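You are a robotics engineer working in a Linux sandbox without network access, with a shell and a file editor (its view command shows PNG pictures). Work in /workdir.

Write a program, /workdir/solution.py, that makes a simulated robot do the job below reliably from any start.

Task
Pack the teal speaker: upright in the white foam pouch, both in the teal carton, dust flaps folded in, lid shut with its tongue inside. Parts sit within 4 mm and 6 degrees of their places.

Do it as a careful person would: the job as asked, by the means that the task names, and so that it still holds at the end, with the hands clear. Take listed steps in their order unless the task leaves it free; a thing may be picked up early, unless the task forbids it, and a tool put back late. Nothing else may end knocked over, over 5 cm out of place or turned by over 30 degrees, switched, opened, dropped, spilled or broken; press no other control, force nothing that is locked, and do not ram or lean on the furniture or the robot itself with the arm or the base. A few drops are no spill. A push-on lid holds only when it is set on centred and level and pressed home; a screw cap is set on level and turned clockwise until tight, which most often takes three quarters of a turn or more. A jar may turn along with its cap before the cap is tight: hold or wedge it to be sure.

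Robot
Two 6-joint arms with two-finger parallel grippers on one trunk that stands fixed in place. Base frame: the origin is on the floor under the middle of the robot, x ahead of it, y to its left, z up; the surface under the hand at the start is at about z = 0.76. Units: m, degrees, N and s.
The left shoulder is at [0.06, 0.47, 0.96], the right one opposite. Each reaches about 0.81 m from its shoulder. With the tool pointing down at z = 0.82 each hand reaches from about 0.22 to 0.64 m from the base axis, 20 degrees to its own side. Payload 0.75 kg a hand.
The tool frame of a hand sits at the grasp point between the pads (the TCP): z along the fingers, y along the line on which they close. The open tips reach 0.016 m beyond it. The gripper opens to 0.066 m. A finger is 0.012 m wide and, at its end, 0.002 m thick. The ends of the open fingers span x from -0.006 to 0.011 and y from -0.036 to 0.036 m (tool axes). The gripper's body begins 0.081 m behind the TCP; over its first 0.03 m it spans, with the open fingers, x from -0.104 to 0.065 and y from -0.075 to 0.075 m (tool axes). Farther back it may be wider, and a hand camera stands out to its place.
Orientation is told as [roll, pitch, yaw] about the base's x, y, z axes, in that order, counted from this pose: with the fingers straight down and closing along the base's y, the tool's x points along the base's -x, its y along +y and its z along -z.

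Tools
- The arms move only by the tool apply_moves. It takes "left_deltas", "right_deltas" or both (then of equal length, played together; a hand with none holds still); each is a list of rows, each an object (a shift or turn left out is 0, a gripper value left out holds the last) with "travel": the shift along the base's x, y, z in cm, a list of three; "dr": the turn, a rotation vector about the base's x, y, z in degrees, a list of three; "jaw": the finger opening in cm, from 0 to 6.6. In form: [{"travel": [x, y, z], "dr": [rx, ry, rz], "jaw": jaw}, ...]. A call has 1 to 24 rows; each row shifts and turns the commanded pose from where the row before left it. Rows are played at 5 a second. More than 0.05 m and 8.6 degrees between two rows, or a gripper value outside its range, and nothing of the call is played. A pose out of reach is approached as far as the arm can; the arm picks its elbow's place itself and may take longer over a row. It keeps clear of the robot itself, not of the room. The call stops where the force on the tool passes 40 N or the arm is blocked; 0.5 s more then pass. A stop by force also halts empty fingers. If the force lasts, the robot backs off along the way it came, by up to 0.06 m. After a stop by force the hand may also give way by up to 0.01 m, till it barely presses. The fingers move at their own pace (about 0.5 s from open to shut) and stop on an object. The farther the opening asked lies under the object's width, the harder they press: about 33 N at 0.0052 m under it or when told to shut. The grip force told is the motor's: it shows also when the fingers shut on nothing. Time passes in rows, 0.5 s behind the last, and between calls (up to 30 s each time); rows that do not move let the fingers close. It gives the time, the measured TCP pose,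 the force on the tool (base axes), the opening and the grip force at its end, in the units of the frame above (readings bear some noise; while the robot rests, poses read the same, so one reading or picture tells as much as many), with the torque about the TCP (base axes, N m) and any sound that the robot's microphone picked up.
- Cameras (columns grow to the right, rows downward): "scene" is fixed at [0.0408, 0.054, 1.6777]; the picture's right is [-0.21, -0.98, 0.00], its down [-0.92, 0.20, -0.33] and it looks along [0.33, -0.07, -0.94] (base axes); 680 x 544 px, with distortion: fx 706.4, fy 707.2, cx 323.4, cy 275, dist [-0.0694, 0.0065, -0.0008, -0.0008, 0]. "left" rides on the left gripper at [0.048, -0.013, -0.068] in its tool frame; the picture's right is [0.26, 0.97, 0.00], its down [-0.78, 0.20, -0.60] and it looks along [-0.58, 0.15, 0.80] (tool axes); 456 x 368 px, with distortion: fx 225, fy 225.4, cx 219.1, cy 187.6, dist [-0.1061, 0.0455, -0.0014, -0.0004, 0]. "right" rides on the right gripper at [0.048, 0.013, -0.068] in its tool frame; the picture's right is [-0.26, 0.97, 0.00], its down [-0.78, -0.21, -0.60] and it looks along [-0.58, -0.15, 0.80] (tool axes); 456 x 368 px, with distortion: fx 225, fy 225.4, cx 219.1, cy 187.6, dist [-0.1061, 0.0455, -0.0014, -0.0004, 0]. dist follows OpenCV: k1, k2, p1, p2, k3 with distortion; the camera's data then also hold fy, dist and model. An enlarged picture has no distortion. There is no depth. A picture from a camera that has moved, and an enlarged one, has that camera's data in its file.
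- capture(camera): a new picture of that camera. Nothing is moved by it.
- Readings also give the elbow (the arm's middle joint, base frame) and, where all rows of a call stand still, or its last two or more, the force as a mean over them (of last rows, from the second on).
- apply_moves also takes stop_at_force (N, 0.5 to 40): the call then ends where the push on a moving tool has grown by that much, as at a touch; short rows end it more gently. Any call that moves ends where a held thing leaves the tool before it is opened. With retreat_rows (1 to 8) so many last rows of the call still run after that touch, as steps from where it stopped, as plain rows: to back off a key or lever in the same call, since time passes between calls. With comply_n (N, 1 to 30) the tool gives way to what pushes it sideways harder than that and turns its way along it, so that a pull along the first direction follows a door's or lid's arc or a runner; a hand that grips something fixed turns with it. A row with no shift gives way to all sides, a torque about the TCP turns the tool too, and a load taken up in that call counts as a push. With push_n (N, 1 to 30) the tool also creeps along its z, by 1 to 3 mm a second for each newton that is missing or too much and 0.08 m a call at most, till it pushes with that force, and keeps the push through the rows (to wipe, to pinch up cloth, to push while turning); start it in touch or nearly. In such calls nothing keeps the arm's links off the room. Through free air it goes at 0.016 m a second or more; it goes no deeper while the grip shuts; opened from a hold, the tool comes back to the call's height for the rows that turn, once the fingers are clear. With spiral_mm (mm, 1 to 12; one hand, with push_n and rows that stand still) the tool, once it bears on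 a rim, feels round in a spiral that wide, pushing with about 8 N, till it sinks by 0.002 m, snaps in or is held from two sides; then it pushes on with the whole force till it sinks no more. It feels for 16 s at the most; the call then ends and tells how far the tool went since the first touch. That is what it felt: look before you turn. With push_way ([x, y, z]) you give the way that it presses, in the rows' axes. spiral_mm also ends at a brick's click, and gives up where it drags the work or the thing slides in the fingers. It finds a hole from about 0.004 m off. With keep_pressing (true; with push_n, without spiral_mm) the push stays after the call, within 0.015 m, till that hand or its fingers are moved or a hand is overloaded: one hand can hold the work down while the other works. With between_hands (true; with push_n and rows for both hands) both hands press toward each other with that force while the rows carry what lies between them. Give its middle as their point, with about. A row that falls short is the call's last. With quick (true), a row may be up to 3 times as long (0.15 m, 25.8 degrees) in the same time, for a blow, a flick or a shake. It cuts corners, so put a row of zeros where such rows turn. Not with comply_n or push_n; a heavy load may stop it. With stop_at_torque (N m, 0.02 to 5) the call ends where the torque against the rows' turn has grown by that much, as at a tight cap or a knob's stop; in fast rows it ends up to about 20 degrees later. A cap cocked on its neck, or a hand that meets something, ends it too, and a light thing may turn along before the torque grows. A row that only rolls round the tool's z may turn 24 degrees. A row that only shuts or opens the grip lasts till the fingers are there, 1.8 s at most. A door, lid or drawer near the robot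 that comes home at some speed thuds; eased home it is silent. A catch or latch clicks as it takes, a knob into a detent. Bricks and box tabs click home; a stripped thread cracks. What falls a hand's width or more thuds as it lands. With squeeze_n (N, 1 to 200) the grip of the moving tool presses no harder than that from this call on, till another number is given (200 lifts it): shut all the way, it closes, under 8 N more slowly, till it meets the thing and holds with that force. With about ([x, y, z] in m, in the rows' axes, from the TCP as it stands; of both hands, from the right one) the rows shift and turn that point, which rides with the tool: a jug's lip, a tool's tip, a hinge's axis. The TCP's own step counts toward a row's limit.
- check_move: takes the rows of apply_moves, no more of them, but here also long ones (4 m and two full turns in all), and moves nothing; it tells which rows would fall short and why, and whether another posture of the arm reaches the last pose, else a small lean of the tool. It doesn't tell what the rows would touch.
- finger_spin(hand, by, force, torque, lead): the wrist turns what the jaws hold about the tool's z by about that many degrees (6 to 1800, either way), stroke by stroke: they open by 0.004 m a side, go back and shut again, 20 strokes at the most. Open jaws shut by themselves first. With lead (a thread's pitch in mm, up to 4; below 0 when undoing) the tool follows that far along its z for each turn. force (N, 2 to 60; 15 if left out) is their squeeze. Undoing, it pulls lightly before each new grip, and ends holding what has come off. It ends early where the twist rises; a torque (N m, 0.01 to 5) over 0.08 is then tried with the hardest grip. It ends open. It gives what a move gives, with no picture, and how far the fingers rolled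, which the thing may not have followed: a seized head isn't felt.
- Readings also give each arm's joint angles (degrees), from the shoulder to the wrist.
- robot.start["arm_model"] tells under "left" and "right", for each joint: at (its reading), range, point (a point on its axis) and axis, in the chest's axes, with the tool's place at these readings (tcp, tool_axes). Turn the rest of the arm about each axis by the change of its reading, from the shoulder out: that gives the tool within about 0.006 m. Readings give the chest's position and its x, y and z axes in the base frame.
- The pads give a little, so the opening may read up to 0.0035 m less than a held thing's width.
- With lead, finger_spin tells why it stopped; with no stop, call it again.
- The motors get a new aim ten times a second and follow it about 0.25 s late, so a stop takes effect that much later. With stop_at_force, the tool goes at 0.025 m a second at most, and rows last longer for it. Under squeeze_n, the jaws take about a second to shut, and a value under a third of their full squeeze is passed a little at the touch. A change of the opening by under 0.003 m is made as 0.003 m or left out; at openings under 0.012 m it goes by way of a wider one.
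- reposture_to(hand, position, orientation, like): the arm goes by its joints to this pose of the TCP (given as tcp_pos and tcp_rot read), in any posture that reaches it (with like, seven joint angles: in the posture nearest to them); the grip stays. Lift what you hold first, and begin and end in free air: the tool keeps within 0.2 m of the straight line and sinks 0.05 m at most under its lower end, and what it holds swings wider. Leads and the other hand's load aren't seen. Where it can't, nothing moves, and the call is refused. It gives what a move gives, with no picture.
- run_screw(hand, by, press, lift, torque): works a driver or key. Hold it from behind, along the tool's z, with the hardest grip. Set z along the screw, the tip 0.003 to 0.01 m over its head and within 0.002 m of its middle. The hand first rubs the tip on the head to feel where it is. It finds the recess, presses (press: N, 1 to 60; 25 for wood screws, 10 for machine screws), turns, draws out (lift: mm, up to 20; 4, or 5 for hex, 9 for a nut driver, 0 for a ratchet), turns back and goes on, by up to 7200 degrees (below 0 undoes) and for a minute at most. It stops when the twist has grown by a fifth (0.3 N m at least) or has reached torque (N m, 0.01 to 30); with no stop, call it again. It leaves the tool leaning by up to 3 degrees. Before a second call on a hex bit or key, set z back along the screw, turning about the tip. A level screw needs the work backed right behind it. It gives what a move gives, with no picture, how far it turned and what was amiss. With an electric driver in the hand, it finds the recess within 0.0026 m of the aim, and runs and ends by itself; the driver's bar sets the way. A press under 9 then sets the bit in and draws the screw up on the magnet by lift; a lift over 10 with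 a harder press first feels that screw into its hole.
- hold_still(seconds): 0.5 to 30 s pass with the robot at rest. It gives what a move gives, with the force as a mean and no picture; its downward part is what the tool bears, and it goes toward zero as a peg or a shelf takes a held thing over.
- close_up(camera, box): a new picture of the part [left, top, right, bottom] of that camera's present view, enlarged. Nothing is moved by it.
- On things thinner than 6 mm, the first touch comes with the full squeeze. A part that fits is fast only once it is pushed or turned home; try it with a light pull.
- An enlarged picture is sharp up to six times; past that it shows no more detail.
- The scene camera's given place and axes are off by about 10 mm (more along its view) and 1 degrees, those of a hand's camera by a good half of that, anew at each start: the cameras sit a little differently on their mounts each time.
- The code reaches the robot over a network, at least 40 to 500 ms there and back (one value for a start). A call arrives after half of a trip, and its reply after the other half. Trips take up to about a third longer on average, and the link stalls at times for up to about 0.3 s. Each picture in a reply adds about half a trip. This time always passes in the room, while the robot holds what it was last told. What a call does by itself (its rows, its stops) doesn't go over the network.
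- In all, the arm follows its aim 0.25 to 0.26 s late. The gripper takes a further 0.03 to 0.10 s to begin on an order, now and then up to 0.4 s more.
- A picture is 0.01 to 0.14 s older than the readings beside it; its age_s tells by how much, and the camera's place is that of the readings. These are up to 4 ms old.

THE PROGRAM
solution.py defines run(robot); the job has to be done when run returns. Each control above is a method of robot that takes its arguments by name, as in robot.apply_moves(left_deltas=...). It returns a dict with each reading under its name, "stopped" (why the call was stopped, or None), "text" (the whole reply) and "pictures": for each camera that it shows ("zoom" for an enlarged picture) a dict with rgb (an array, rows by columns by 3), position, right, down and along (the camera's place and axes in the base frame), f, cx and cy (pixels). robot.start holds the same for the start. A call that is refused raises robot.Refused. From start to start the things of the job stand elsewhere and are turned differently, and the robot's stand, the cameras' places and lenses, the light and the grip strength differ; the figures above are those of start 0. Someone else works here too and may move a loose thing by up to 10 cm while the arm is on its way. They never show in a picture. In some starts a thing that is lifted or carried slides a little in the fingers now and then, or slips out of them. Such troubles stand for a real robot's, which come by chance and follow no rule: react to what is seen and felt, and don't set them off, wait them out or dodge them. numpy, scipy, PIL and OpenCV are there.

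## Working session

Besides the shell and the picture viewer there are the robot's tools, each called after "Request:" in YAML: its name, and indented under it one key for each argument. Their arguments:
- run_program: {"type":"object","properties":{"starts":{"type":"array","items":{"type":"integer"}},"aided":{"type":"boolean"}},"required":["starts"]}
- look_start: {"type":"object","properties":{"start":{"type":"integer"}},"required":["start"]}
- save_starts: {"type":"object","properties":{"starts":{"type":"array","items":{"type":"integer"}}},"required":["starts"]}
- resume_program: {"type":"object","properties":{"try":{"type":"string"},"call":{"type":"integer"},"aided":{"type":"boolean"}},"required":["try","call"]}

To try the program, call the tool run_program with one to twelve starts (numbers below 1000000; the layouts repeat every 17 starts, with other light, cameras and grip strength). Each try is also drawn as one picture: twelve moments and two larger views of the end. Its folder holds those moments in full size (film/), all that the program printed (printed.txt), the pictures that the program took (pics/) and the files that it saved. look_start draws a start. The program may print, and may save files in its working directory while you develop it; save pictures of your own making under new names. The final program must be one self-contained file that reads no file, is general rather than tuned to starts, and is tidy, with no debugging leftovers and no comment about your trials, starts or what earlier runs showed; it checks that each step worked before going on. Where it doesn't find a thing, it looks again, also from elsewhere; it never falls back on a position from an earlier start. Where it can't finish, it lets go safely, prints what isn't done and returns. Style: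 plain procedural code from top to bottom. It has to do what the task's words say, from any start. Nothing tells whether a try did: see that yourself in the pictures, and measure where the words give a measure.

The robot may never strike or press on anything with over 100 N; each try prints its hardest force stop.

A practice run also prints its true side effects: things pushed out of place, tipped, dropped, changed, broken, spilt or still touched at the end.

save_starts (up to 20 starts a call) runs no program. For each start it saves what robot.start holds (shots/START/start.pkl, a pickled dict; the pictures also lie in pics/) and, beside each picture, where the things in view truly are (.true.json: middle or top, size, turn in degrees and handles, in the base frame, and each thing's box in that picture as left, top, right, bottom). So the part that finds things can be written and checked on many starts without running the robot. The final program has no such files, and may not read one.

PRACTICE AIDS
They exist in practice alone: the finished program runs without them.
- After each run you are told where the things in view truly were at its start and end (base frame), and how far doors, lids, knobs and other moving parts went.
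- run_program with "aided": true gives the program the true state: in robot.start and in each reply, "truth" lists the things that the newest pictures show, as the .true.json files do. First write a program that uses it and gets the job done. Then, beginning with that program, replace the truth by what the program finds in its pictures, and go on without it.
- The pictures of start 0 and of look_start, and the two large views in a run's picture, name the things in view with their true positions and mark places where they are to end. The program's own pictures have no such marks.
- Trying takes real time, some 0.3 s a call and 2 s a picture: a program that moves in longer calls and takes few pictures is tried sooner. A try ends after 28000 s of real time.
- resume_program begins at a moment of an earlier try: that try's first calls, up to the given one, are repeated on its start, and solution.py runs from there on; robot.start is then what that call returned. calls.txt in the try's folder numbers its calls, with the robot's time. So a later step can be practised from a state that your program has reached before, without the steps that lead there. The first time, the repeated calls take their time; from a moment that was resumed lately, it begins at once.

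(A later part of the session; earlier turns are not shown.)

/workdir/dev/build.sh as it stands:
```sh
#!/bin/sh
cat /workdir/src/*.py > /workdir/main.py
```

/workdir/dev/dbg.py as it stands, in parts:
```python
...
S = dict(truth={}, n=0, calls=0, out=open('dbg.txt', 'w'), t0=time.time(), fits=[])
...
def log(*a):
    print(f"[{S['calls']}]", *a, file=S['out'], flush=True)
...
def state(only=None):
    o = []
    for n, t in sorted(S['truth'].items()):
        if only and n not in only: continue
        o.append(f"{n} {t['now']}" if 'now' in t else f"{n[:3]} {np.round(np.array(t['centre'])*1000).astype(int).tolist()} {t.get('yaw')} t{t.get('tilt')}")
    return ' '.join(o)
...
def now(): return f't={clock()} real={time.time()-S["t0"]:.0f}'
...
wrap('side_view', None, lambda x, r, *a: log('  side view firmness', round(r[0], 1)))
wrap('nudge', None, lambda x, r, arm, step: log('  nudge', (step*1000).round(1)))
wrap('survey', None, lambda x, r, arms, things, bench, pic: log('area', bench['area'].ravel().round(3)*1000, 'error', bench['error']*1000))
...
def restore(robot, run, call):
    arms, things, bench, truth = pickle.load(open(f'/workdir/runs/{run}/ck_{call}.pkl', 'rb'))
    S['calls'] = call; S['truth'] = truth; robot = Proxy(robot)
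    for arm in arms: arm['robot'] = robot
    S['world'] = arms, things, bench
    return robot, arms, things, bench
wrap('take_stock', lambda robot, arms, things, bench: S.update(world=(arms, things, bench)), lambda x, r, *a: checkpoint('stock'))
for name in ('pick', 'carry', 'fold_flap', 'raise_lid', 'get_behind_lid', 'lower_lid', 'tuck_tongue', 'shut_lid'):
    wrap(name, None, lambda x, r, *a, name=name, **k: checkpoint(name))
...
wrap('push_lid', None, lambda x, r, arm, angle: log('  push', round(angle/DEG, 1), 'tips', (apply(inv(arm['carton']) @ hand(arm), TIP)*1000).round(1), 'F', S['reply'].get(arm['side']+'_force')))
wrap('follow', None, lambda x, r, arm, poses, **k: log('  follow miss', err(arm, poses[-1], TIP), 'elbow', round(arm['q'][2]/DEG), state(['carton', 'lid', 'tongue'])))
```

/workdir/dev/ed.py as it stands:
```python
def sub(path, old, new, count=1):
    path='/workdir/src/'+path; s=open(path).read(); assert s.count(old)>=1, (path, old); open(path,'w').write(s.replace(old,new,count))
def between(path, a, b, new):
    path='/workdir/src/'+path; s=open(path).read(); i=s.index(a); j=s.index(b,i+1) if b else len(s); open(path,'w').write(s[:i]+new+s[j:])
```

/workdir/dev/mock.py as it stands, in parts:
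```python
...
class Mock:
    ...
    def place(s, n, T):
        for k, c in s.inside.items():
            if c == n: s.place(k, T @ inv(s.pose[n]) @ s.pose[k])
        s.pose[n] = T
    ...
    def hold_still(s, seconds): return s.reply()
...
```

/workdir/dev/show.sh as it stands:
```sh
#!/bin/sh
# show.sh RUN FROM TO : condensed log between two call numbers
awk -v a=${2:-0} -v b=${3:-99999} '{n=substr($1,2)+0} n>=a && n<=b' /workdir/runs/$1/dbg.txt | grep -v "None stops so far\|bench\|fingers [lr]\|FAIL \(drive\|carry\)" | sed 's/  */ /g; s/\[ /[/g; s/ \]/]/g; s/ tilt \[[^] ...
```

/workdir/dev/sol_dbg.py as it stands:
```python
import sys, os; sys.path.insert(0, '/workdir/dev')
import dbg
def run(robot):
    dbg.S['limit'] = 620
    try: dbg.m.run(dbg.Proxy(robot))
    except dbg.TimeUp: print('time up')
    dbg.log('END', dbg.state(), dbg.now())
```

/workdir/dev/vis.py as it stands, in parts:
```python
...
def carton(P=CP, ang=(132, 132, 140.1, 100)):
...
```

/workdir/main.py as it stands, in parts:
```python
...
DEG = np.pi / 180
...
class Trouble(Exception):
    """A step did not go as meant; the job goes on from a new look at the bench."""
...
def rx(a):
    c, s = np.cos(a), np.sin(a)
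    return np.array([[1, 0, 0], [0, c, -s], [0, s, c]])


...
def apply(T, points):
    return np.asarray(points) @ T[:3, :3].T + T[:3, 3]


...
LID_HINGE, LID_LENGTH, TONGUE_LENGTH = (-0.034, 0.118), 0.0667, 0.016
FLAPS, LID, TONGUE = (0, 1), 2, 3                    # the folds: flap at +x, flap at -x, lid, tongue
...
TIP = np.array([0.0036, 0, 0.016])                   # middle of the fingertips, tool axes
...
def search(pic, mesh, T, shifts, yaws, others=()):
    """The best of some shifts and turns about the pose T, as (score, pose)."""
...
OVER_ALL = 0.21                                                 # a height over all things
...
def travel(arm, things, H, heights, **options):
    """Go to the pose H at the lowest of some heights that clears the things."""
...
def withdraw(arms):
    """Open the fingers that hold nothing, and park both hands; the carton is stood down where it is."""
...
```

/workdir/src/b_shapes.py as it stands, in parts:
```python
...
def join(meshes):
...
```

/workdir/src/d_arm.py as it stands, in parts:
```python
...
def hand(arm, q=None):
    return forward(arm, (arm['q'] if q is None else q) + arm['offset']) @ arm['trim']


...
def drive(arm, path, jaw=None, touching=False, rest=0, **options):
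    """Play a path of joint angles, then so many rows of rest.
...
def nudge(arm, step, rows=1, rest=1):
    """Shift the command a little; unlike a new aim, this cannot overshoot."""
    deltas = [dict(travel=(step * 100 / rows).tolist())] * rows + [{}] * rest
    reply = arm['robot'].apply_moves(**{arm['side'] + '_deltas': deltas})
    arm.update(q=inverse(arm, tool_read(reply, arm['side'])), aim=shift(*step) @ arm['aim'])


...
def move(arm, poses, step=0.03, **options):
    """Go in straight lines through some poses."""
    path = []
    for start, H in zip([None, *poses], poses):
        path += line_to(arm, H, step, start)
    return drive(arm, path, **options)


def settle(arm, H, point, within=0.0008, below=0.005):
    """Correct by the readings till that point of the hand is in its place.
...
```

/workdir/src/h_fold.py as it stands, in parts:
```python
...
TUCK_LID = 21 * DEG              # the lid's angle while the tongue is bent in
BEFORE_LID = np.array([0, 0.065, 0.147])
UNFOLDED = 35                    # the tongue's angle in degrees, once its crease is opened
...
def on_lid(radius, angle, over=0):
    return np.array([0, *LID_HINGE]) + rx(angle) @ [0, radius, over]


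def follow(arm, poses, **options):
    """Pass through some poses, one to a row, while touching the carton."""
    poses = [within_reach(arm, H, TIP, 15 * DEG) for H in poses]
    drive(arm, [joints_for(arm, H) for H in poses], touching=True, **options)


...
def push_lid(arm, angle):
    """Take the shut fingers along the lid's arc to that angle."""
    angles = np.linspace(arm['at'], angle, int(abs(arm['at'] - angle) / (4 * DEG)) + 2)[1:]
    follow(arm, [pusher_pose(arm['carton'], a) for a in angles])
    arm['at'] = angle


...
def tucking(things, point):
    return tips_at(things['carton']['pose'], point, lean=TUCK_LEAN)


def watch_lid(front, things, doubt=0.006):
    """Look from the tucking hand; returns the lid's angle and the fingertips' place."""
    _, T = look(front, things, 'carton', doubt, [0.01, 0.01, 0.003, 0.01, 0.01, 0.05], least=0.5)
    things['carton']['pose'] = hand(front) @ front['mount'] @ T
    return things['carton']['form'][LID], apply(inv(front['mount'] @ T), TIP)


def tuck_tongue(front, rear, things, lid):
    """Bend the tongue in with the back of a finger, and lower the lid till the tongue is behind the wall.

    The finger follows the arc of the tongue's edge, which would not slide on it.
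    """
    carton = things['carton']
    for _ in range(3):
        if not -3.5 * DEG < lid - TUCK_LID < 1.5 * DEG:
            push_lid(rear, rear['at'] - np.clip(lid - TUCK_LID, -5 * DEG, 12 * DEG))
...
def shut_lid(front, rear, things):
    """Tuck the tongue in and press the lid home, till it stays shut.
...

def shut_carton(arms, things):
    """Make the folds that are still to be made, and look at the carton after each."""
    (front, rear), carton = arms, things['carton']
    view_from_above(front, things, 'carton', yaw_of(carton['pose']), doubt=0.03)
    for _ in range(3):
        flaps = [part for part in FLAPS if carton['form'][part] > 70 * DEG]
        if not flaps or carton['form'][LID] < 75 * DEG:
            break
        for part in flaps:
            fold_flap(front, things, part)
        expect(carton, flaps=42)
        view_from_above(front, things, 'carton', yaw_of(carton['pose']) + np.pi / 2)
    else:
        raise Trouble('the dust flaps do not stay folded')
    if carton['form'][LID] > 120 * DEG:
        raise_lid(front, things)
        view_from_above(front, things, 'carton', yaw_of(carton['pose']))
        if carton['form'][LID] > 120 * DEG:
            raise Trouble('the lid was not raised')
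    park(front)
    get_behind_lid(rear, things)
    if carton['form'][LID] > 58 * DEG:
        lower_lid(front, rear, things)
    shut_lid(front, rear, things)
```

```bash
cd /workdir; sh dev/build.sh; sed -i "s/lambda x, r, arm, step: log('  nudge', (step\*1000).round(1))/lambda x, r, arm, step, **k: log('  nudge', (step*1000).round(1), 'z', round(apply(hand(arm), TIP)[2]*1000-760, 1), state(['lid', 'tongue']))/" dev/dbg.py; grep -n "nudge" dev/dbg.py; cat > dev/exp.py <<'EOF'
import sys; sys.path.insert(0, '/workdir/dev')
import dbg
from dbg import *
def run(robot):
    robot, arms, things, bench = restore(robot, '034_start10', 171)
    front, rear = arms
    m.push_lid(rear, -5 * DEG); m.push_lid(rear, 29 * DEG)
    m.expect(things['carton'], lid=29, tongue=60)
    old = m.expect
    def expect(carton, **a):
        old(carton, **a)
        if a == dict(tongue=100):
            m.nudge(front, carton['pose'][:3, :3] @ [0, -0.003, 0]); robot.hold_still(seconds=20); m.nudge(front, np.zeros(3))
    m.expect = expect
    S['limit'] = 520
    try: m.shut_lid(front, rear, things)
    except TimeUp: pass
    m.withdraw(arms)
    log('END', state(), now())
EOF
cp dev/exp.py solution.py
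```

```text
85:wrap('nudge', None, lambda x, r, arm, step, **k: log('  nudge', (step*1000).round(1), 'z', round(apply(hand(arm), TIP)[2]*1000-760, 1), state(['lid', 'tongue'])))
```

Request:
resume_program:
  try: "034_start10"
  call: 171
  aided: true

```text
start 10: the program ran to its end; ended at 544 s after 50 calls; force stops 0; side effects: none; picture: runs/040_start10/film.png
truly, at the start (base frame, m): teal carton middle [0.384, 0.16, 0.819], turned 148.0 degrees; white foam pouch middle [0.464, -0.063, 0.805], turned -117.0 degrees; teal speaker middle [0.34, -0.131, 0.808], turned -51.0 degrees; left teal dust flap middle [0.328, 0.197, 0.889], turned to 132.0 degrees (shut 0.0, open 90.0); tongue of the teal carton middle [0.426, 0.228, 0.926], turned to 100.0 degrees (shut 90.0, open 0.0); teal carton lid middle [0.416, 0.211, 0.899], turned to 140.1 degrees (shut 0.0, open 90.0); right teal dust flap middle [0.442, 0.126, 0.889], turned to 132.0 degrees (shut 0.0, open 90.0); volume knob middle [0.604, 0.083, 0.85], turned to 60.0 degrees (shut 0.0, open 120.0); power key middle [0.607, 0.056, 0.846], slid to -0.0 (shut 0.0, open 0.002); portable speaker middle [0.605, 0.059, 0.802], turned -86.0 degrees; left dust flap middle [0.673, 0.156, 0.894], turned to 90.0 degrees (shut 0.0, open 90.0); volume knob middle [0.613, -0.037, 0.85], turned to 60.0 degrees (shut 0.0, open 120.0); right dust flap middle [0.671, 0.268, 0.894], turned to 90.0 degrees (shut 0.0, open 90.0); power key middle [0.612, -0.064, 0.846], slid to -0.0 (shut 0.0, open 0.002); tuck flap middle [0.703, 0.213, 0.952], turned to 12.0 degrees (shut 90.0, open 0.0); check scale tare button middle [0.324, -0.435, 0.779], slid to -0.0 (shut 0.0, open 0.002)
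truly, at the end (base frame, m): teal carton middle [0.343, 0.128, 0.819], turned 6.0 degrees; check scale tare button middle [0.324, -0.435, 0.779], slid to -0.0 (shut 0.0, open 0.002); check scale middle [0.41, -0.38, 0.769], turned -90.0 degrees; tongue of the teal carton middle [0.339, 0.16, 0.875], turned to 91.5 degrees (shut 90.0, open 0.0); teal carton lid middle [0.343, 0.126, 0.881], turned to 4.3 degrees (shut 0.0, open 90.0); scrap of tape middle [0.633, 0.473, 0.76], turned -48.0 degrees
truly, parts that move: left teal dust flap turns from 0 (shut) to 90 (open) degrees: 132 at the start, 1.6 to 132 on the way, 1.6 at the end; tongue of the teal carton turns from 90 (shut) to 0 (open) degrees: 100 at the start, 59.4 to 110 on the way, 91.5 at the end; teal carton lid turns from 0 (shut) to 90 (open) degrees: 140.1 at the start, -0 to 140.1 on the way, 4.3 at the end; right teal dust flap turns from 0 (shut) to 90 (open) degrees: 132 at the start, 1.6 to 132 on the way, 1.6 at the end; volume knob turns from 0 (shut) to 120 (open) degrees: 60 at the start, 60 to 60 on the way, 60 at the end; power key slides from 0 (shut) to 2 (open) mm: -0 at the start, -0 to -0 on the way, -0 at the end; left dust flap turns from 0 (shut) to 90 (open) degrees: 90 at the start, 90 to 90 on the way, 90 at the end; volume knob turns from 0 (shut) to 120 (open) degrees: 60 at the start, 60 to 60 on the way, 60 at the end
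```

```bash
cd /workdir; sh dev/show.sh 040_start10 | sed 's/car \[[^]]*\] [^ ]* t0//; s/follow miss/fm/' | cut -c1-150
```

```text
[172] ! apply_moves None heard: thud
[172] fm [1.5 1.9 6.6] elbow 68  lid -0.0 tongue 87.8
[172] push -5.0 tips [1.7 15.9 125.4] F [1.4, 1.1, 5.1]
[173] ! apply_moves None heard: thud
[173] fm [-0.2 0.3 -2.4] elbow 69  lid 27.7 tongue 59.8
[173] push 29.0 tips [-0.2 5.9 143.2] F [6.2, 8.7, -4.3]
[174] fm [1.3 -0.7 0.5] elbow 69  lid 27.8 tongue 59.8
[174] push 26.0 tips [1.2 6.1 144.] F [-2.7, -4.5, 2.3]
[176] look l carton fit 0 q0.74 change [-0.5 0.9 -0.6 0.1] vs truth [7.4 3.6 1.2] folds [4.5 0. 27.8 31.4] f+ 4.8 f- 4.8 lid 27.7 tongue 59.6
[176] watch lid 27.8 tips [0.1 66. 145.6]
[177] fm [-0.3 0. -1.3] elbow 69  lid 17.7 tongue 59.5
[177] push 19.2 tips [-0.3 9.8 137.2] F [-5.0, -7.6, 3.2]
[178] look l carton fit 1 q0.77 change [-0.3 1.5 0.5 -0.1] vs truth [7.5 4.4 1.7] folds [4.5 0. 18.4 38.4] f+ 3.2 f- 3.2 lid 17.7 tongue 59.5
[178] watch lid 18.4 tips [-0.5 65.2 145.1]
[179] settle [0.3 1. -0.8] elbow 120
[180] look l carton fit 2 q0.82 change [-1.6 1.2 -0.2 0.1] vs truth [6.2 4. 1.5] folds [4.5 0. 18.4 31.4] f+ 3.2 f- 3.2 lid 17.8 tongue 59.4
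[180] watch lid 18.4 tips [2.1 53.6 133.7]
[181] ! apply_moves None heard: thud
[181] fm [-0. 1.3 -1.5] elbow 118  lid 17.8 tongue 104.1
[182] nudge [0.3 -3. 0.] z 121.4 lid 17.5 tongue 110.0
[184] nudge [0. 0. 0.] z 121.0 lid 17.3 tongue 110.0
[185] look l carton fit 3 q0.82 change [1.7 -0.6 -0.3 -0.4] vs truth [8.5 3.3 1.3] folds [9. 0. 17.5 111.7] f+ 3.1 f- 3.1 lid 17.3 tongue 110.0
[185] watch lid 17.5 tips [-1.2 30.5 119.8]
[186] fm [1.7 1.2 9.6] elbow 68  lid 16.4 tongue 110.0
[186] push 6.7 tips [1.8 14.1 138.2] F [-5.9, -10.3, 6.7]
[187] look l carton fit 4 q0.84 change [-0.5 0.5 0. -0.2] vs truth [8.2 3.6 1.3] folds [13.5 0.1 16.3 111.7] f+ 2.9 f- 2.9 lid 16.2 tongue 110.0
[187] watch lid 16.3 tips [-1.4 30.8 119.5]
[188] fm [2.3 0.6 7.1] elbow 68 car [342, 131, 819] 5.0 t1 lid 6.8 tongue 109.0
[188] push 1.7 tips [2.4 14.1 131.5] F [-4.7, -6.9, 7.1]
[189] look l carton fit 5 q0.80 change [-0.3 -3.4 0.3 0.9] vs truth [7.6 3.7 1.7] folds [9. 0.1 1. 100.1] f+ 1.6 f- 1.6 lid -0.0 tongue 88.1
[189] watch lid 1.0 tips [-1.2 33.8 119.5]
[190] CK tuck_tongue  f+ 1.6 f- 1.6 lid -0.0 pou [343, 132, 810] 6.0 t1 spe [346, 132, 817] 5.0 t1 tongue 87.8 IN [3. -0.3 4. -1.] [0.4 4. 5. 0.] t=43
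[191] fm [0. 1.7 7.5] elbow 68  lid -0.0 tongue 87.8
[191] push -6.3 tips [0.2 15.9 125.2] F [-2.5, -4.3, 8.2]
[192] nudge [0. 0. 6.] z 125.2 lid -0.0 tongue 87.8
[193] nudge [0. 0. 4.5] z 125.3 lid -0.0 tongue 87.8
[194] nudge [0. 0. 4.5] z 125.2 lid -0.0 tongue 87.8
[195] nudge [0. 0. 4.5] z 125.1 lid -0.0 tongue 87.8
[196] nudge [0. 0. 4.5] z 125.1 lid -0.0 tongue 87.8
[197] nudge [0. 0. 4.5] z 125.3 lid 0.4 tongue 88.2
[198] nudge [0. 0. 4.5] z 128.2 lid 3.9 tongue 91.2
[199] fm [0.3 0.7 0.9] elbow 69  lid 4.3 tongue 91.5
[199] push 26.0 tips [0.4 7.6 144.5] F [5.8, 8.5, -4.8]
[201] look l carton fit 6 q0.82 change [0. 2.1 0.5 0.] vs truth [7.6 4.8 2.2] folds [4.5 0.1 5.4 100.1] f+ 1.6 f- 1.6 lid 4.3 tongue 91.5
[201] watch lid 5.4 tips [-1. 65.4 150.6]
[202] fm [-0.7 0.1 1.2] elbow 68  lid 4.3 tongue 91.5
[202] push 13.6 tips [-0.7 11.7 135.3] F [-4.3, -7.6, 2.6]
[203] nudge [0. 0. 6.] z 136.4 lid 4.3 tongue 91.5
[204] nudge [0. 0. 4.5] z 136.9 lid 4.3 tongue 91.5
[205] nudge [0. 0. 4.5] z 138.0 lid 4.3 tongue 91.5
[206] fm [0.1 -0.4 0.9] elbow 69  lid 4.3 tongue 91.5
[206] push 26.0 tips [0. 6.6 144.4] F [5.9, 9.2, -3.7]
[208] look l carton fit 7 q0.76 change [-0.3 1.6 0.1 0.] vs truth [7.6 4.8 2.2] folds [0. 0.1 5.4 88.] f+ 1.6 f- 1.6 lid 4.3 tongue 91.5
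[208] watch lid 5.4 tips [-0.8 65.5 151.]
[209] fm [0.8 -0.1 1.3] elbow 68  lid 4.3 tongue 91.5
[209] push 13.6 tips [0.8 11.3 135.4] F [-4.3, -8.0, 2.6]
[210] nudge [0. 0. 6.] z 135.9 lid 4.3 tongue 91.5
[211] nudge [0. 0. 4.5] z 137.2 lid 4.3 tongue 91.5
[214] jaw 0.014 {} 0.0143 0.0  lid 4.3 pou [343, 132, 810] 6.0 t1 spe [346, 132, 817] 5.0 t1 tongue 91.5
[216] jaw 0.066 {'squeeze_n': 200} 0.066 0.0  lid 4.3 pou [343, 132, 810] 6.0 t1 spe [346, 132, 817] 5.0 t1 tongue 91.5
[218] jaw 0.014 {} 0.014 0.1  lid 4.3 pou [343, 132, 810] 6.0 t1 spe [346, 132, 817] 5.0 t1 tongue 91.5
[221] jaw 0.066 {'squeeze_n': 200} 0.0658 0.0  lid 4.3 pou [343, 132, 810] 6.0 t1 spe [346, 132, 817] 5.0 t1 tongue 91.5
[221] END  f+ 1.6 f- 1.6 lid 4.3 pou [343, 132, 810] 6.0 t1 spe [346, 132, 817] 5.0 t1 tongue 91.5 t=544.2
```

```bash
cd /workdir; sed -n 189,200p runs/040_start10/calls.txt | cut -c1-260; sed -n 172,176p runs/037_start10/calls.txt | cut -c1-200
```

```text
189 436.1 s close_up
190 439.6 s apply_moves
191 441.3 s apply_moves
192 443.4 s apply_moves
193 449.1 s apply_moves
194 455.0 s apply_moves
195 460.8 s apply_moves
196 466.7 s apply_moves
197 472.5 s apply_moves
198 478.3 s apply_moves
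199 480.6 s apply_moves
200 483.7 s hold_still
172 389.1 s apply_moves
173 391.2 s apply_moves
174 392.9 s apply_moves
175 394.5 s apply_moves
176 396.2 s apply_moves
```

```bash
cd /workdir
cat > dev/exp.py <<'EOF'
import sys; sys.path.insert(0, '/workdir/dev')
import dbg
from dbg import *
def run(robot):
    robot, arms, things, bench = restore(robot, '034_start10', 171)
    front, rear = arms
    now = lambda k: S['truth'][k]['now']
    m.push_lid(rear, -5 * DEG); m.push_lid(rear, 29 * DEG); m.push_lid(rear, 22 * DEG)
    m.expect(things['carton'], lid=23, tongue=60)
    old = m.expect
    def expect(carton, **a):
        old(carton, **a)
        if a == dict(tongue=100):
            m.nudge(front, carton['pose'][:3, :3] @ [0, -0.002, 0]); robot.hold_still(seconds=15); m.nudge(front, carton['pose'][:3, :3] @ [0, 0.004, 0])
    m.expect = expect
    m.tuck_tongue(front, rear, things, m.watch_lid(front, things)[0])
    z = lambda: apply(hand(rear), TIP)[2]
    def press():
        m.push_lid(rear, -6 * DEG)
        m.drive(rear, [rear['q']], touching=True, rest=2); log('## neutral', round(z()*1000-760, 1), now('lid'), S['reply']['right_force'])
    def leave(tag):
        rear['at'] = 6 * DEG; m.push_lid(rear, 11 * DEG); log('##', tag, now('lid'), now('tongue'), S['clock'])
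    for step in (0.0012, 0.002):
        press(); z0 = z()
        for _ in range(14):
            m.nudge(rear, np.array([0, 0, step]))
            if z() > z0 + 0.0015: break
        leave('steps %g' % step)
    for _ in range(3):
        press(); m.nudge(rear, np.array([0, 0, 0.04]), rest=0); log('## jump', now('lid'), now('tongue'), S['clock'])
        if now('lid') > 12: break
        rear['at'] = 40 * DEG
    log('END', state())
EOF
cp dev/exp.py solution.py
```

```text
(no output)
```

Request:
resume_program:
  try: "034_start10"
  call: 171
  aided: true

```text
start 10: the program ran to its end; ended at 475 s after 46 calls; force stops 0; side effects: none; picture: runs/041_start10/film.png
truly, at the start (base frame, m): teal carton middle [0.384, 0.16, 0.819], turned 148.0 degrees; white foam pouch middle [0.464, -0.063, 0.805], turned -117.0 degrees; teal speaker middle [0.34, -0.131, 0.808], turned -51.0 degrees; left teal dust flap middle [0.328, 0.197, 0.889], turned to 132.0 degrees (shut 0.0, open 90.0); tongue of the teal carton middle [0.426, 0.228, 0.926], turned to 100.0 degrees (shut 90.0, open 0.0); teal carton lid middle [0.416, 0.211, 0.899], turned to 140.1 degrees (shut 0.0, open 90.0); right teal dust flap middle [0.442, 0.126, 0.889], turned to 132.0 degrees (shut 0.0, open 90.0); volume knob middle [0.604, 0.083, 0.85], turned to 60.0 degrees (shut 0.0, open 120.0); power key middle [0.607, 0.056, 0.846], slid to -0.0 (shut 0.0, open 0.002); portable speaker middle [0.605, 0.059, 0.802], turned -86.0 degrees; left dust flap middle [0.673, 0.156, 0.894], turned to 90.0 degrees (shut 0.0, open 90.0); volume knob middle [0.613, -0.037, 0.85], turned to 60.0 degrees (shut 0.0, open 120.0); right dust flap middle [0.671, 0.268, 0.894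], turned to 90.0 degrees (shut 0.0, open 90.0); power key middle [0.612, -0.064, 0.846], slid to -0.0 (shut 0.0, open 0.002); tuck flap middle [0.703, 0.213, 0.952], turned to 12.0 degrees (shut 90.0, open 0.0); check scale tare button middle [0.324, -0.435, 0.779], slid to -0.0 (shut 0.0, open 0.002)
truly, at the end (base frame, m): teal carton middle [0.342, 0.132, 0.819], turned 6.0 degrees; white foam pouch middle [0.342, 0.133, 0.809], turned 6.0 degrees; teal speaker middle [0.345, 0.134, 0.816], turned 6.0 degrees; teal carton lid middle [0.343, 0.126, 0.895], turned to 29.8 degrees (shut 0.0, open 90.0); tongue of the teal carton middle [0.339, 0.161, 0.907], turned to 66.0 degrees (shut 90.0, open 0.0); right teal dust flap middle [0.304, 0.126, 0.878], turned to 5.1 degrees (shut 0.0, open 90.0); volume knob middle [0.604, 0.083, 0.85], turned to 60.0 degrees (shut 0.0, open 120.0); power key middle [0.607, 0.056, 0.846], slid to -0.0 (shut 0.0, open 0.002); portable speaker middle [0.605, 0.059, 0.802], turned -86.0 degrees; volume knob middle [0.613, -0.037, 0.85], turned to 60.0 degrees (shut 0.0, open 120.0); left dust flap middle [0.673, 0.156, 0.894], turned to 90.0 degrees (shut 0.0, open 90.0); right dust flap middle [0.671, 0.268, 0.894], turned to 90.0 degrees (shut 0.0, open 90.0); power key middle [0.612, -0.064, 0.846], slid to -0.0 (shut 0.0, open 0.002); portable speaker middle [0.61, -0.061, 0.802], turned -96.0 degrees; speaker carton middle [0.671, 0.212, 0.819], turned 91.0 degrees; tuck flap middle [0.703, 0.213, 0.952], turned to 12.0 degrees (shut 90.0, open 0.0)
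truly, parts that move: left teal dust flap turns from 0 (shut) to 90 (open) degrees: 132 at the start, 1.8 to 132 on the way, 1.8 at the end; tongue of the teal carton turns from 90 (shut) to 0 (open) degrees: 100 at the start, 59.4 to 110 on the way, 66 at the end; teal carton lid turns from 0 (shut) to 90 (open) degrees: 140.1 at the start, -0 to 140.1 on the way, 29.8 at the end; right teal dust flap turns from 0 (shut) to 90 (open) degrees: 132 at the start, 0.6 to 132 on the way, 5.1 at the end; volume knob turns from 0 (shut) to 120 (open) degrees: 60 at the start, 60 to 60 on the way, 60 at the end; power key slides from 0 (shut) to 2 (open) mm: -0 at the start, -0 to -0 on the way, -0 at the end; left dust flap turns from 0 (shut) to 90 (open) degrees: 90 at the start, 90 to 90 on the way, 90 at the end; volume knob turns from 0 (shut) to 120 (open) degrees: 60 at the start, 60 to 60 on the way, 60 at the end
```

```bash
cd /workdir; sh dev/show.sh 041_start10 175 | grep -v "look l\|follow miss" | sed 's/car \[[^]]*\] [^ ]* t0//; s/follow miss/fm/' | cut -c1-150
```

```text
[175] watch lid 22.8 tips [-0.1 65.2 150.7]
[176] push 20.2 tips [-0.6 9.4 138.9] F [-5.5, -8.7, 1.3]
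[177] watch lid 19.7 tips [-0.9 64.4 150.8]
[178] settle [-0.4 0.3 -2.7] elbow 120
[179] watch lid 19.8 tips [-0.1 52.9 132.6]
[180] ! apply_moves None heard: thud
[181] nudge [0.2 -2. 0.] z 122.4 lid 19.2 tongue 107.6
[183] nudge [-0.4 4. -0.] z 122.3 lid 18.9 tongue 110.0
[184] watch lid 19.0 tips [0.7 30.6 121.3]
[185] push 6.2 tips [0.9 13.5 132.] F [-3.6, -7.0, 3.9]
[186] watch lid 6.6 tips [2.3 33.3 119.6]
[187] CK tuck_tongue  f+ 1.8 f- 1.4 lid 5.1 pou [342, 133, 809] 6.0 t0 spe [345, 134, 816] 6.0 t0 tongue 92.0 IN [3.1 0.7 4. 0.] [0.1 1. 4. 0.] t=429.
[188] ! apply_moves None heard: thud, thud
[188] push -6.0 tips [1.2 16.1 125.1] F [-3.4, -4.9, 6.2]
[189] ## neutral 125.3 -0.0 [-1.7, -1.8, -0.9]
[190] nudge [0. 0. 1.2] z 125.4 lid -0.0 tongue 87.8
[191] nudge [0. 0. 1.2] z 125.3 lid -0.0 tongue 87.8
[192] nudge [0. 0. 1.2] z 125.4 lid -0.0 tongue 87.8
[193] nudge [0. 0. 1.2] z 125.3 lid -0.0 tongue 87.8
[194] nudge [0. 0. 1.2] z 125.3 lid -0.0 tongue 87.8
[195] nudge [0. 0. 1.2] z 125.2 lid -0.0 tongue 87.8
[196] nudge [0. 0. 1.2] z 125.3 lid 0.1 tongue 87.9
[197] nudge [0. 0. 1.2] z 125.6 lid 0.4 tongue 88.3
[198] nudge [0. 0. 1.2] z 125.7 lid 0.7 tongue 88.5
[199] nudge [0. 0. 1.2] z 125.7 lid 0.8 tongue 88.6
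[200] nudge [0. 0. 1.2] z 126.2 lid 1.4 tongue 89.2
[201] nudge [0. 0. 1.2] z 126.6 lid 1.8 tongue 89.5
[202] nudge [0. 0. 1.2] z 127.5 lid 3.3 tongue 90.7
[203] push 11.0 tips [0.2 11.4 129.8] F [5.8, 10.2, -3.9]
[203] ## steps 0.0012 5.4 92.2 452.7
[204] ! apply_moves None heard: thud
[204] push -6.0 tips [1.8 16.2 125.3] F [0.7, -0.2, 5.4]
[205] ## neutral 125.5 -0.0 [2.0, 2.5, -0.2]
[206] nudge [0. 0. 2.] z 125.5 lid -0.0 tongue 87.8
[207] nudge [0. 0. 2.] z 125.4 lid -0.0 tongue 87.8
[208] nudge [0. 0. 2.] z 125.4 lid -0.0 tongue 87.8
[209] nudge [0. 0. 2.] z 125.4 lid -0.0 tongue 87.8
[210] nudge [0. 0. 2.] z 125.3 lid -0.0 tongue 87.8
[211] nudge [0. 0. 2.] z 125.9 lid 0.9 tongue 88.7
[212] nudge [0. 0. 2.] z 126.2 lid 1.3 tongue 89.1
[213] nudge [0. 0. 2.] z 127.7 lid 3.5 tongue 90.9
[214] push 11.0 tips [0.2 11.6 130.] F [5.7, 9.7, -3.5]
[214] ## steps 0.002 5.9 92.4 469.8
[215] ! apply_moves None heard: thud
[215] push -6.0 tips [1.8 15.9 125.1] F [-1.7, -2.1, 4.7]
[216] ## neutral 125.3 -0.0 [0.9, 0.4, -1.0]
[217] ! apply_moves None heard: thud
[217] nudge [0. 0. 40.] z 154.3 lid 28.6 tongue 78.2
[217] ## jump 28.6 78.2 474.7
[217] END  f+ 1.8 f- 4.9 lid 28.6 pou [342, 133, 809] 6.0 t0 spe [345, 134, 816] 6.0 t0 tongue 78.2
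```

```bash
cd /workdir
cat > dev/tuck_an.py <<'EOF'
import re, sys, glob, numpy as np
for f in sorted(sum((glob.glob('/workdir/runs/%s*/dbg.txt' % a) for a in sys.argv[1:]), [])):
    out, last = [], None
    for l in open(f):
        m = re.search(r' look l carton .* lid (-?[\d.]+) tongue (-?[\d.]+)', l)
        if m: last = float(m[1]), float(m[2]); folds = re.search(r'folds \[([^]]*)\]', l)[1].split()
        w = re.search(r'watch lid (-?[\d.]+) tips \[([^]]*)\]', l)
        if w and last:
            a, t = last; x, y, z = map(float, w[2].split())
            if y < 40 and a > 14 and 60 < t < 109:
                ty = -34 + 66.7*np.cos(np.radians(a)) + 16*np.sin(np.radians(a+90-t)) + .75
                tz = 118 + 66.7*np.sin(np.radians(a)) - 16*np.cos(np.radians(a+90-t))
                out.append('%.0f/%.0f(%.0f) dy%+.1f up%.1f' % (a, t, float(folds[3]), ty-y, tz-z))
    print(f.split('/')[-2], ' | '.join(out))
EOF
python3 dev/tuck_an.py 033 034 040 041
```

```text
033_start0 20/101(101) dy-0.1 up6.5 | 21/95(98) dy+0.1 up7.5 | 21/95(97) dy+0.1 up8.6 | 20/99(99) dy-0.1 up6.4 | 20/108(100) dy-0.3 up4.1 | 19/96(98) dy+0.9 up4.4 | 19/106(100) dy+0.6 up2.3 | 22/94(96) dy+1.1 up8.6 | 22/102(102) dy+0.9 up6.3 | 21/92(100) dy+1.1 up8.1 | 21/106(101) dy+0.7 up4.6
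033_start1 20/98(77) dy+0.6 up4.9 | 21/102(76) dy+0.5 up4.1 | 15/98(88) dy-0.2 up-0.9 | 15/108(88) dy-0.7 up-1.9 | 23/90(61) dy+1.1 up11.3 | 24/101(64) dy+0.7 up8.6 | 21/97(74) dy+0.8 up7.1 | 21/102(75) dy+0.6 up5.7 | 22/96(72) dy+0.1 up6.8 | 21/105(74) dy-0.1 up5.1 | 21/95(97) dy+0.1 up8.1 | 21/103(103) dy-0.1 up5.9 | 22/101(101) dy+0.1 up7.3 | 20/100(75) dy-0.0 up5.7 | 20/108(100) dy-0.2 up4.5 | 21/98(75) dy+0.4 up6.0 | 21/105(76) dy+0.2 up4.7
033_start15 22/100(101) dy-0.3 up7.6 | 22/108(100) dy-0.4 up5.9 | 19/102(103) dy-0.5 up3.6 | 20/104(104) dy-0.5 up4.6 | 21/99(101) dy-0.4 up7.0 | 21/97(99) dy+0.3 up6.5 | 21/105(100) dy+0.2 up4.6 | 21/96(98) dy+0.4 up7.1 | 21/104(105) dy+0.1 up5.1 | 19/101(102) dy+0.1 up4.6 | 22/98(100) dy+0.4 up7.6 | 24/99(101) dy-0.2 up9.6 | 24/108(100) dy-0.4 up8.3 | 20/102(102) dy-0.4 up5.8
033_start2 18/99(101) dy+0.5 up4.2 | 24/99(101) dy+0.8 up11.2 | 21/94(96) dy+0.7 up8.9 | 21/105(101) dy+0.5 up6.0 | 19/95(97) dy+0.6 up6.5 | 21/101(101) dy-0.4 up5.5 | 20/106(100) dy-0.5 up4.9 | 20/106(100) dy-0.5 up5.4 | 20/98(100) dy-0.3 up7.6
033_start4 21/101(101) dy-0.0 up7.0 | 21/102(102) dy-0.1 up6.6 | 21/101(101) dy-0.0 up7.5 | 21/106(100) dy-0.2 up6.0 | 15/103(104) dy-1.2 up-0.5 | 23/103(103) dy+0.1 up7.9 | 24/105(101) dy+0.1 up8.0 | 24/106(101) dy+0.0 up8.2 | 19/103(103) dy+0.4 up4.9 | 22/100(100) dy+0.6 up8.2 | 18/102(102) dy+0.3 up3.4 | 19/94(97) dy+0.6 up5.9 | 19/105(100) dy+0.3 up3.7
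033_start5 20/101(102) dy+0.8 up5.8 | 15/100(101) dy-0.3 up-0.3 | 16/103(104) dy-0.3 up0.8 | 21/98(100) dy+1.0 up7.0 | 20/100(101) dy+0.7 up4.7 | 28/91(100) dy+1.5 up16.4 | 22/96(98) dy+1.0 up8.5
033_start6 23/99(101) dy+0.8 up8.2 | 19/96(99) dy+1.0 up5.5 | 19/104(101) dy+0.7 up3.6 | 19/98(100) dy+1.0 up5.8 | 19/103(104) dy+0.7 up3.8 | 19/100(101) dy+0.8 up5.8 | 19/98(101) dy+0.8 up4.1 | 29/87(89) dy+1.6 up17.4 | 29/95(98) dy+1.3 up14.6 | 20/94(97) dy+1.1 up5.8 | 20/104(104) dy+0.7 up4.0
033_start7 19/98(100) dy+0.8 up3.1 | 19/104(99) dy+0.4 up2.0 | 24/91(100) dy+1.3 up11.7 | 24/104(105) dy+1.0 up8.5
034_start10 20/105(101) dy-0.9 up2.7 | 19/103(103) dy-0.9 up2.5 | 20/105(105) dy-0.7 up4.4 | 20/106(100) dy-0.7 up4.3
034_start3 22/103(103) dy+0.4 up5.6 | 22/101(101) dy+0.5 up6.9 | 21/72(13) dy+1.7 up10.5 | 22/97(99) dy+0.8 up7.7 | 22/107(100) dy+0.5 up5.0 | 21/99(100) dy+0.7 up6.0 | 21/94(97) dy+0.8 up6.2 | 21/106(100) dy+0.3 up3.8 | 20/101(101) dy+0.2 up3.4 | 22/104(104) dy+0.6 up5.8 | 20/98(100) dy+0.2 up3.2
034_start8 18/98(100) dy+0.8 up2.7 | 18/108(100) dy-0.2 up1.3 | 18/68(11) dy+1.8 up10.3 | 20/107(100) dy+0.7 up2.8 | 22/72(76) dy+1.9 up15.1 | 23/75(79) dy+1.8 up15.3
034_start9 21/106(100) dy-0.2 up3.7 | 26/79(82) dy+1.0 up15.6 | 26/104(104) dy+0.3 up9.3
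040_start10 
041_start10 
```

```bash
cd /workdir; python3 - <<'EOF'
import sys; sys.path.insert(0, 'dev')
from ed import *
between('h_fold.py', 'def tuck_tongue(', 'def shut_carton', '''def bend_tongue(front, rear, things, lid):
    """Bend the tongue in with the back of a finger; returns the lid's angle and the fingertips' place.

    The finger follows the arc of the tongue's edge, which would not slide on it.
    """
    for _ in range(3):
        if not -3.5 * DEG < lid - TUCK_LID < 1.5 * DEG:
            push_lid(rear, rear['at'] - np.clip(lid - TUCK_LID, -5 * DEG, 12 * DEG))
            lid = watch_lid(front, things)[0]
    arc = [on_lid(LID_LENGTH, TUCK_LID) + rx(TUCK_LID - bend) @ [0, TONGUE_LENGTH, 0] - [0, 0, under]
           for bend, under in np.linspace((25 * DEG, 0.006), (99 * DEG, 0.0038), 12)]
    move(front, [tucking(things, arc[0] + [0, 0.008, 0])], step=0.012)
    settle(front, tucking(things, arc[0] + [0, 0.008, 0]), TIP, within=0.0015, below=0.003)
    watch_lid(front, things)
    follow(front, [tucking(things, point) for point in [arc[0] + [0, 0.004, 0], *arc]], rest=1)
    expect(things['carton'], tongue=100)
    return watch_lid(front, things)


def leave_tongue(front, things):
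    move(front, [tucking(things, TUCKED + [0, 0.012, 0.002]), tucking(things, BEFORE_LID)], step=0.008)


def tuck_tongue(front, rear, things, lid):
    """Bend the tongue in and lower the lid till the tongue is behind the front wall.

    It is bent no farther and no longer than needed, as it must keep its spring to hold the lid.
    """
    for _ in range(3):
        lid, tips = bend_tongue(front, rear, things, lid)
        if tips[1] < TUCKED[1] + 0.0025:
            break
        leave_tongue(front, things)
        lid = watch_lid(front, things)[0]
    else:
        raise Trouble('the tongue does not bend in')
    for _ in range(3):
        miss = (TUCKED - tips) * [0, 1, 1]
        if miss[1] > -0.0009 and abs(miss[2]) < 0.004:
            break
        nudge(front, things['carton']['pose'][:3, :3] @ np.clip(miss, -0.002, 0.002))
        lid, tips = watch_lid(front, things)
    for most in (20 * DEG, 5 * DEG):
        push_lid(rear, rear['at'] - min(lid - 8 * DEG, most))
        expect(things['carton'], lid=9)
        lid = watch_lid(front, things)[0]
        if lid < 11.5 * DEG:
            break
    leave_tongue(front, things)


def ease_off(arm):
    """Take the fingers off the lid very slowly; let go briskly, it would follow them up."""
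    drive(arm, [arm['q']], touching=True, rest=2)
    pressed = apply(hand(arm), TIP)[2]
    for _ in range(6):
        nudge(arm, np.array([0, 0, 0.0045]), rows=24, rest=0)
        if apply(hand(arm), TIP)[2] > pressed + 0.002:
            break
    arm['at'] = 8 * DEG


def shut_lid(front, rear, things):
    """Tuck the tongue in and press the lid home, till it stays shut.

    If the lid springs open, it is pressed down once with the tongue outside, which opens that crease again.
    """
    carton, clear, springy = things['carton'], 26, True
    push_lid(rear, clear * DEG)
    expect(carton, lid=min(clear, carton['form'][LID] / DEG))
    travel(front, things, tucking(things, BEFORE_LID), (0.16, OVER_ALL), jaw=0.0, squeeze_n=10)
    lid = watch_lid(front, things, doubt=0.012)[0]
    if lid > 45 * DEG:
        raise Trouble('the lid does not come down')
    for ajar in np.linspace(2.5, 4.5, 12) * DEG:
        tucks = springy and lid > 14 * DEG
        springy = not springy and lid > 14 * DEG
        if tucks:
            tuck_tongue(front, rear, things, lid)
        push_lid(rear, -6 * DEG)
        if tucks:
            ease_off(rear)
        push_lid(rear, clear * DEG)
        expect(carton, lid=0, tongue=88)
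        front['robot'].hold_still(seconds=3)
        lid = watch_lid(front, things)[0]
        if lid < ajar:
            return
    raise Trouble('the lid does not stay shut')


''')
sub('h_fold.py', "BEFORE_LID = ", "TUCKED = np.array([0, 0.0326, 0.1225])    # the fingertips' place that holds the tongue just inside the wall\nBEFORE_LID = ")
EOF
sh dev/build.sh; cp dev/sol_dbg.py solution.py; sed -i "s/'lower_lid', 'tuck_tongue'/'lower_lid', 'tuck_tongue', 'ease_off'/" dev/dbg.py; cat dev/mock.py | head -30; time python3 dev/mock.py 3 2>&1 | tail -5; tail -5 /tmp/mock/dbg.txt | cut -c1-200
```

```text
"""A kinematic stand-in for the simulator: renders the program's own meshes. For logic tests only."""
import sys, json, pickle, copy; sys.path.insert(0, '/workdir')
import numpy as np, cv2
import main as m
from main import *
COL = {DARK: (35, 35, 38), SHADE: (120, 120, 118), WHITE: (235, 235, 230), TEAL: (10, 170, 165)}
N = {'teal carton': 'carton', 'white foam pouch': 'pouch', 'teal speaker': 'speaker'}
def render(meshes, view, f, cx, cy, size, edge):
    w, h = size; S = 2; img = np.zeros((h*S, w*S, 3), np.uint8); img[:] = (150, 120, 80); zb = np.zeros((h*S, w*S), np.float32)
    table = slab(rect(edge, 0.9, -0.7, 0.7), TABLE-0.02, TABLE, [DARK]*3)
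    u, v = np.meshgrid((np.arange(w*S)-(S-1)/2)/S, (np.arange(h*S)-(S-1)/2)/S)
    d = np.stack([(u-cx)/f, (v-cy)/f, np.ones_like(u)], -1).astype(np.float32) @ np.float32(view[:3, :3].T)
    t = (TABLE-view[2, 3])/np.minimum(d[..., 2], -1e-6); img[view[0, 3]+t*d[..., 0] > edge] = (48, 46, 46)
    mesh = moved(join(meshes), inv(view)); C = mesh['V'][mesh['F']]
    for c, col in zip(C, mesh['C']):
        vol = np.linalg.det(c)
        if vol >= 0 or c[:, 2].max() < 0.005: continue
        if c[:, 2].min() < 0.003: x0, y0, x1, y1 = 0, 0, w*S, h*S
        else:
            p = (c[:, :2]/c[:, 2:]*f+[cx, cy])*S
            x0, y0 = np.maximum(p.min(0)-2, 0).astype(int); x1, y1 = np.minimum(p.max(0)+3, [w*S, h*S]).astype(int)
        if x1 <= x0 or y1 <= y0: continue
        X, Y = np.float32((u[0, x0:x1]-cx)/f)[None], np.float32((v[y0:y1, 0]-cy)/f)[:, None]
        e = [np.cross(c[i], c[i-1]) for i in range(3)]; a, b, cc = (np.float32(k[0])*X+np.float32(k[1])*Y+np.float32(k[2]) for k in e)
        near = (a+b+cc)/np.float32(-vol); ok = (a >= 0) & (b >= 0) & (cc >= 0) & (near > zb[y0:y1, x0:x1])
        zb[y0:y1, x0:x1][ok] = near[ok]; img[y0:y1, x0:x1][ok] = (12, 12, 12) if col == 99 else COL[col]
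    return cv2.resize(img, (w, h), interpolation=cv2.INTER_AREA)
class Mock:
    class Refused(Exception): pass
    def __init__(s, layout, hook=None, edge=0.2):
3 t=282 calls=165 ['speaker falls 23 into pouch', 'pouch falls -3 into None', 'pouch falls 45 into carton'] spe [0.7, 0.2, 4.0, 0.0] pou [-0.2, 0.7, 4.0, 0.3] folds [ 0.  0.  0. 88.]
[155] CK shut_lid car [371, 135, 818] 3 t0 pou [371, 136, 809] 3 t0 spe [371, 136, 810] 3 t0 IN [0.7 0.2 4.  0. ] [-0.2  0.7  4.   0. ] t=265.7 real=20
[157]   jaw 0.014 {} 0.014000000000000002 None car [371, 135, 818] 3 t0 pou [371, 136, 809] 3 t0 spe [371, 136, 810] 3 t0
[159]   jaw 0.066 {'squeeze_n': 200} 0.066 None car [371, 135, 818] 3 t0 pou [371, 136, 809] 3 t0 spe [371, 136, 810] 3 t0
[161]   jaw 0.014 {} 0.014000000000000002 None car [371, 135, 818] 3 t0 pou [371, 136, 809] 3 t0 spe [371, 136, 810] 3 t0
[163]   jaw 0.066 {'squeeze_n': 200} 0.066 None car [371, 135, 818] 3 t0 pou [371, 136, 809] 3 t0 spe [371, 136, 810] 3 t0
real	0m20.408s
user	0m27.254s
sys	0m0.441s
```

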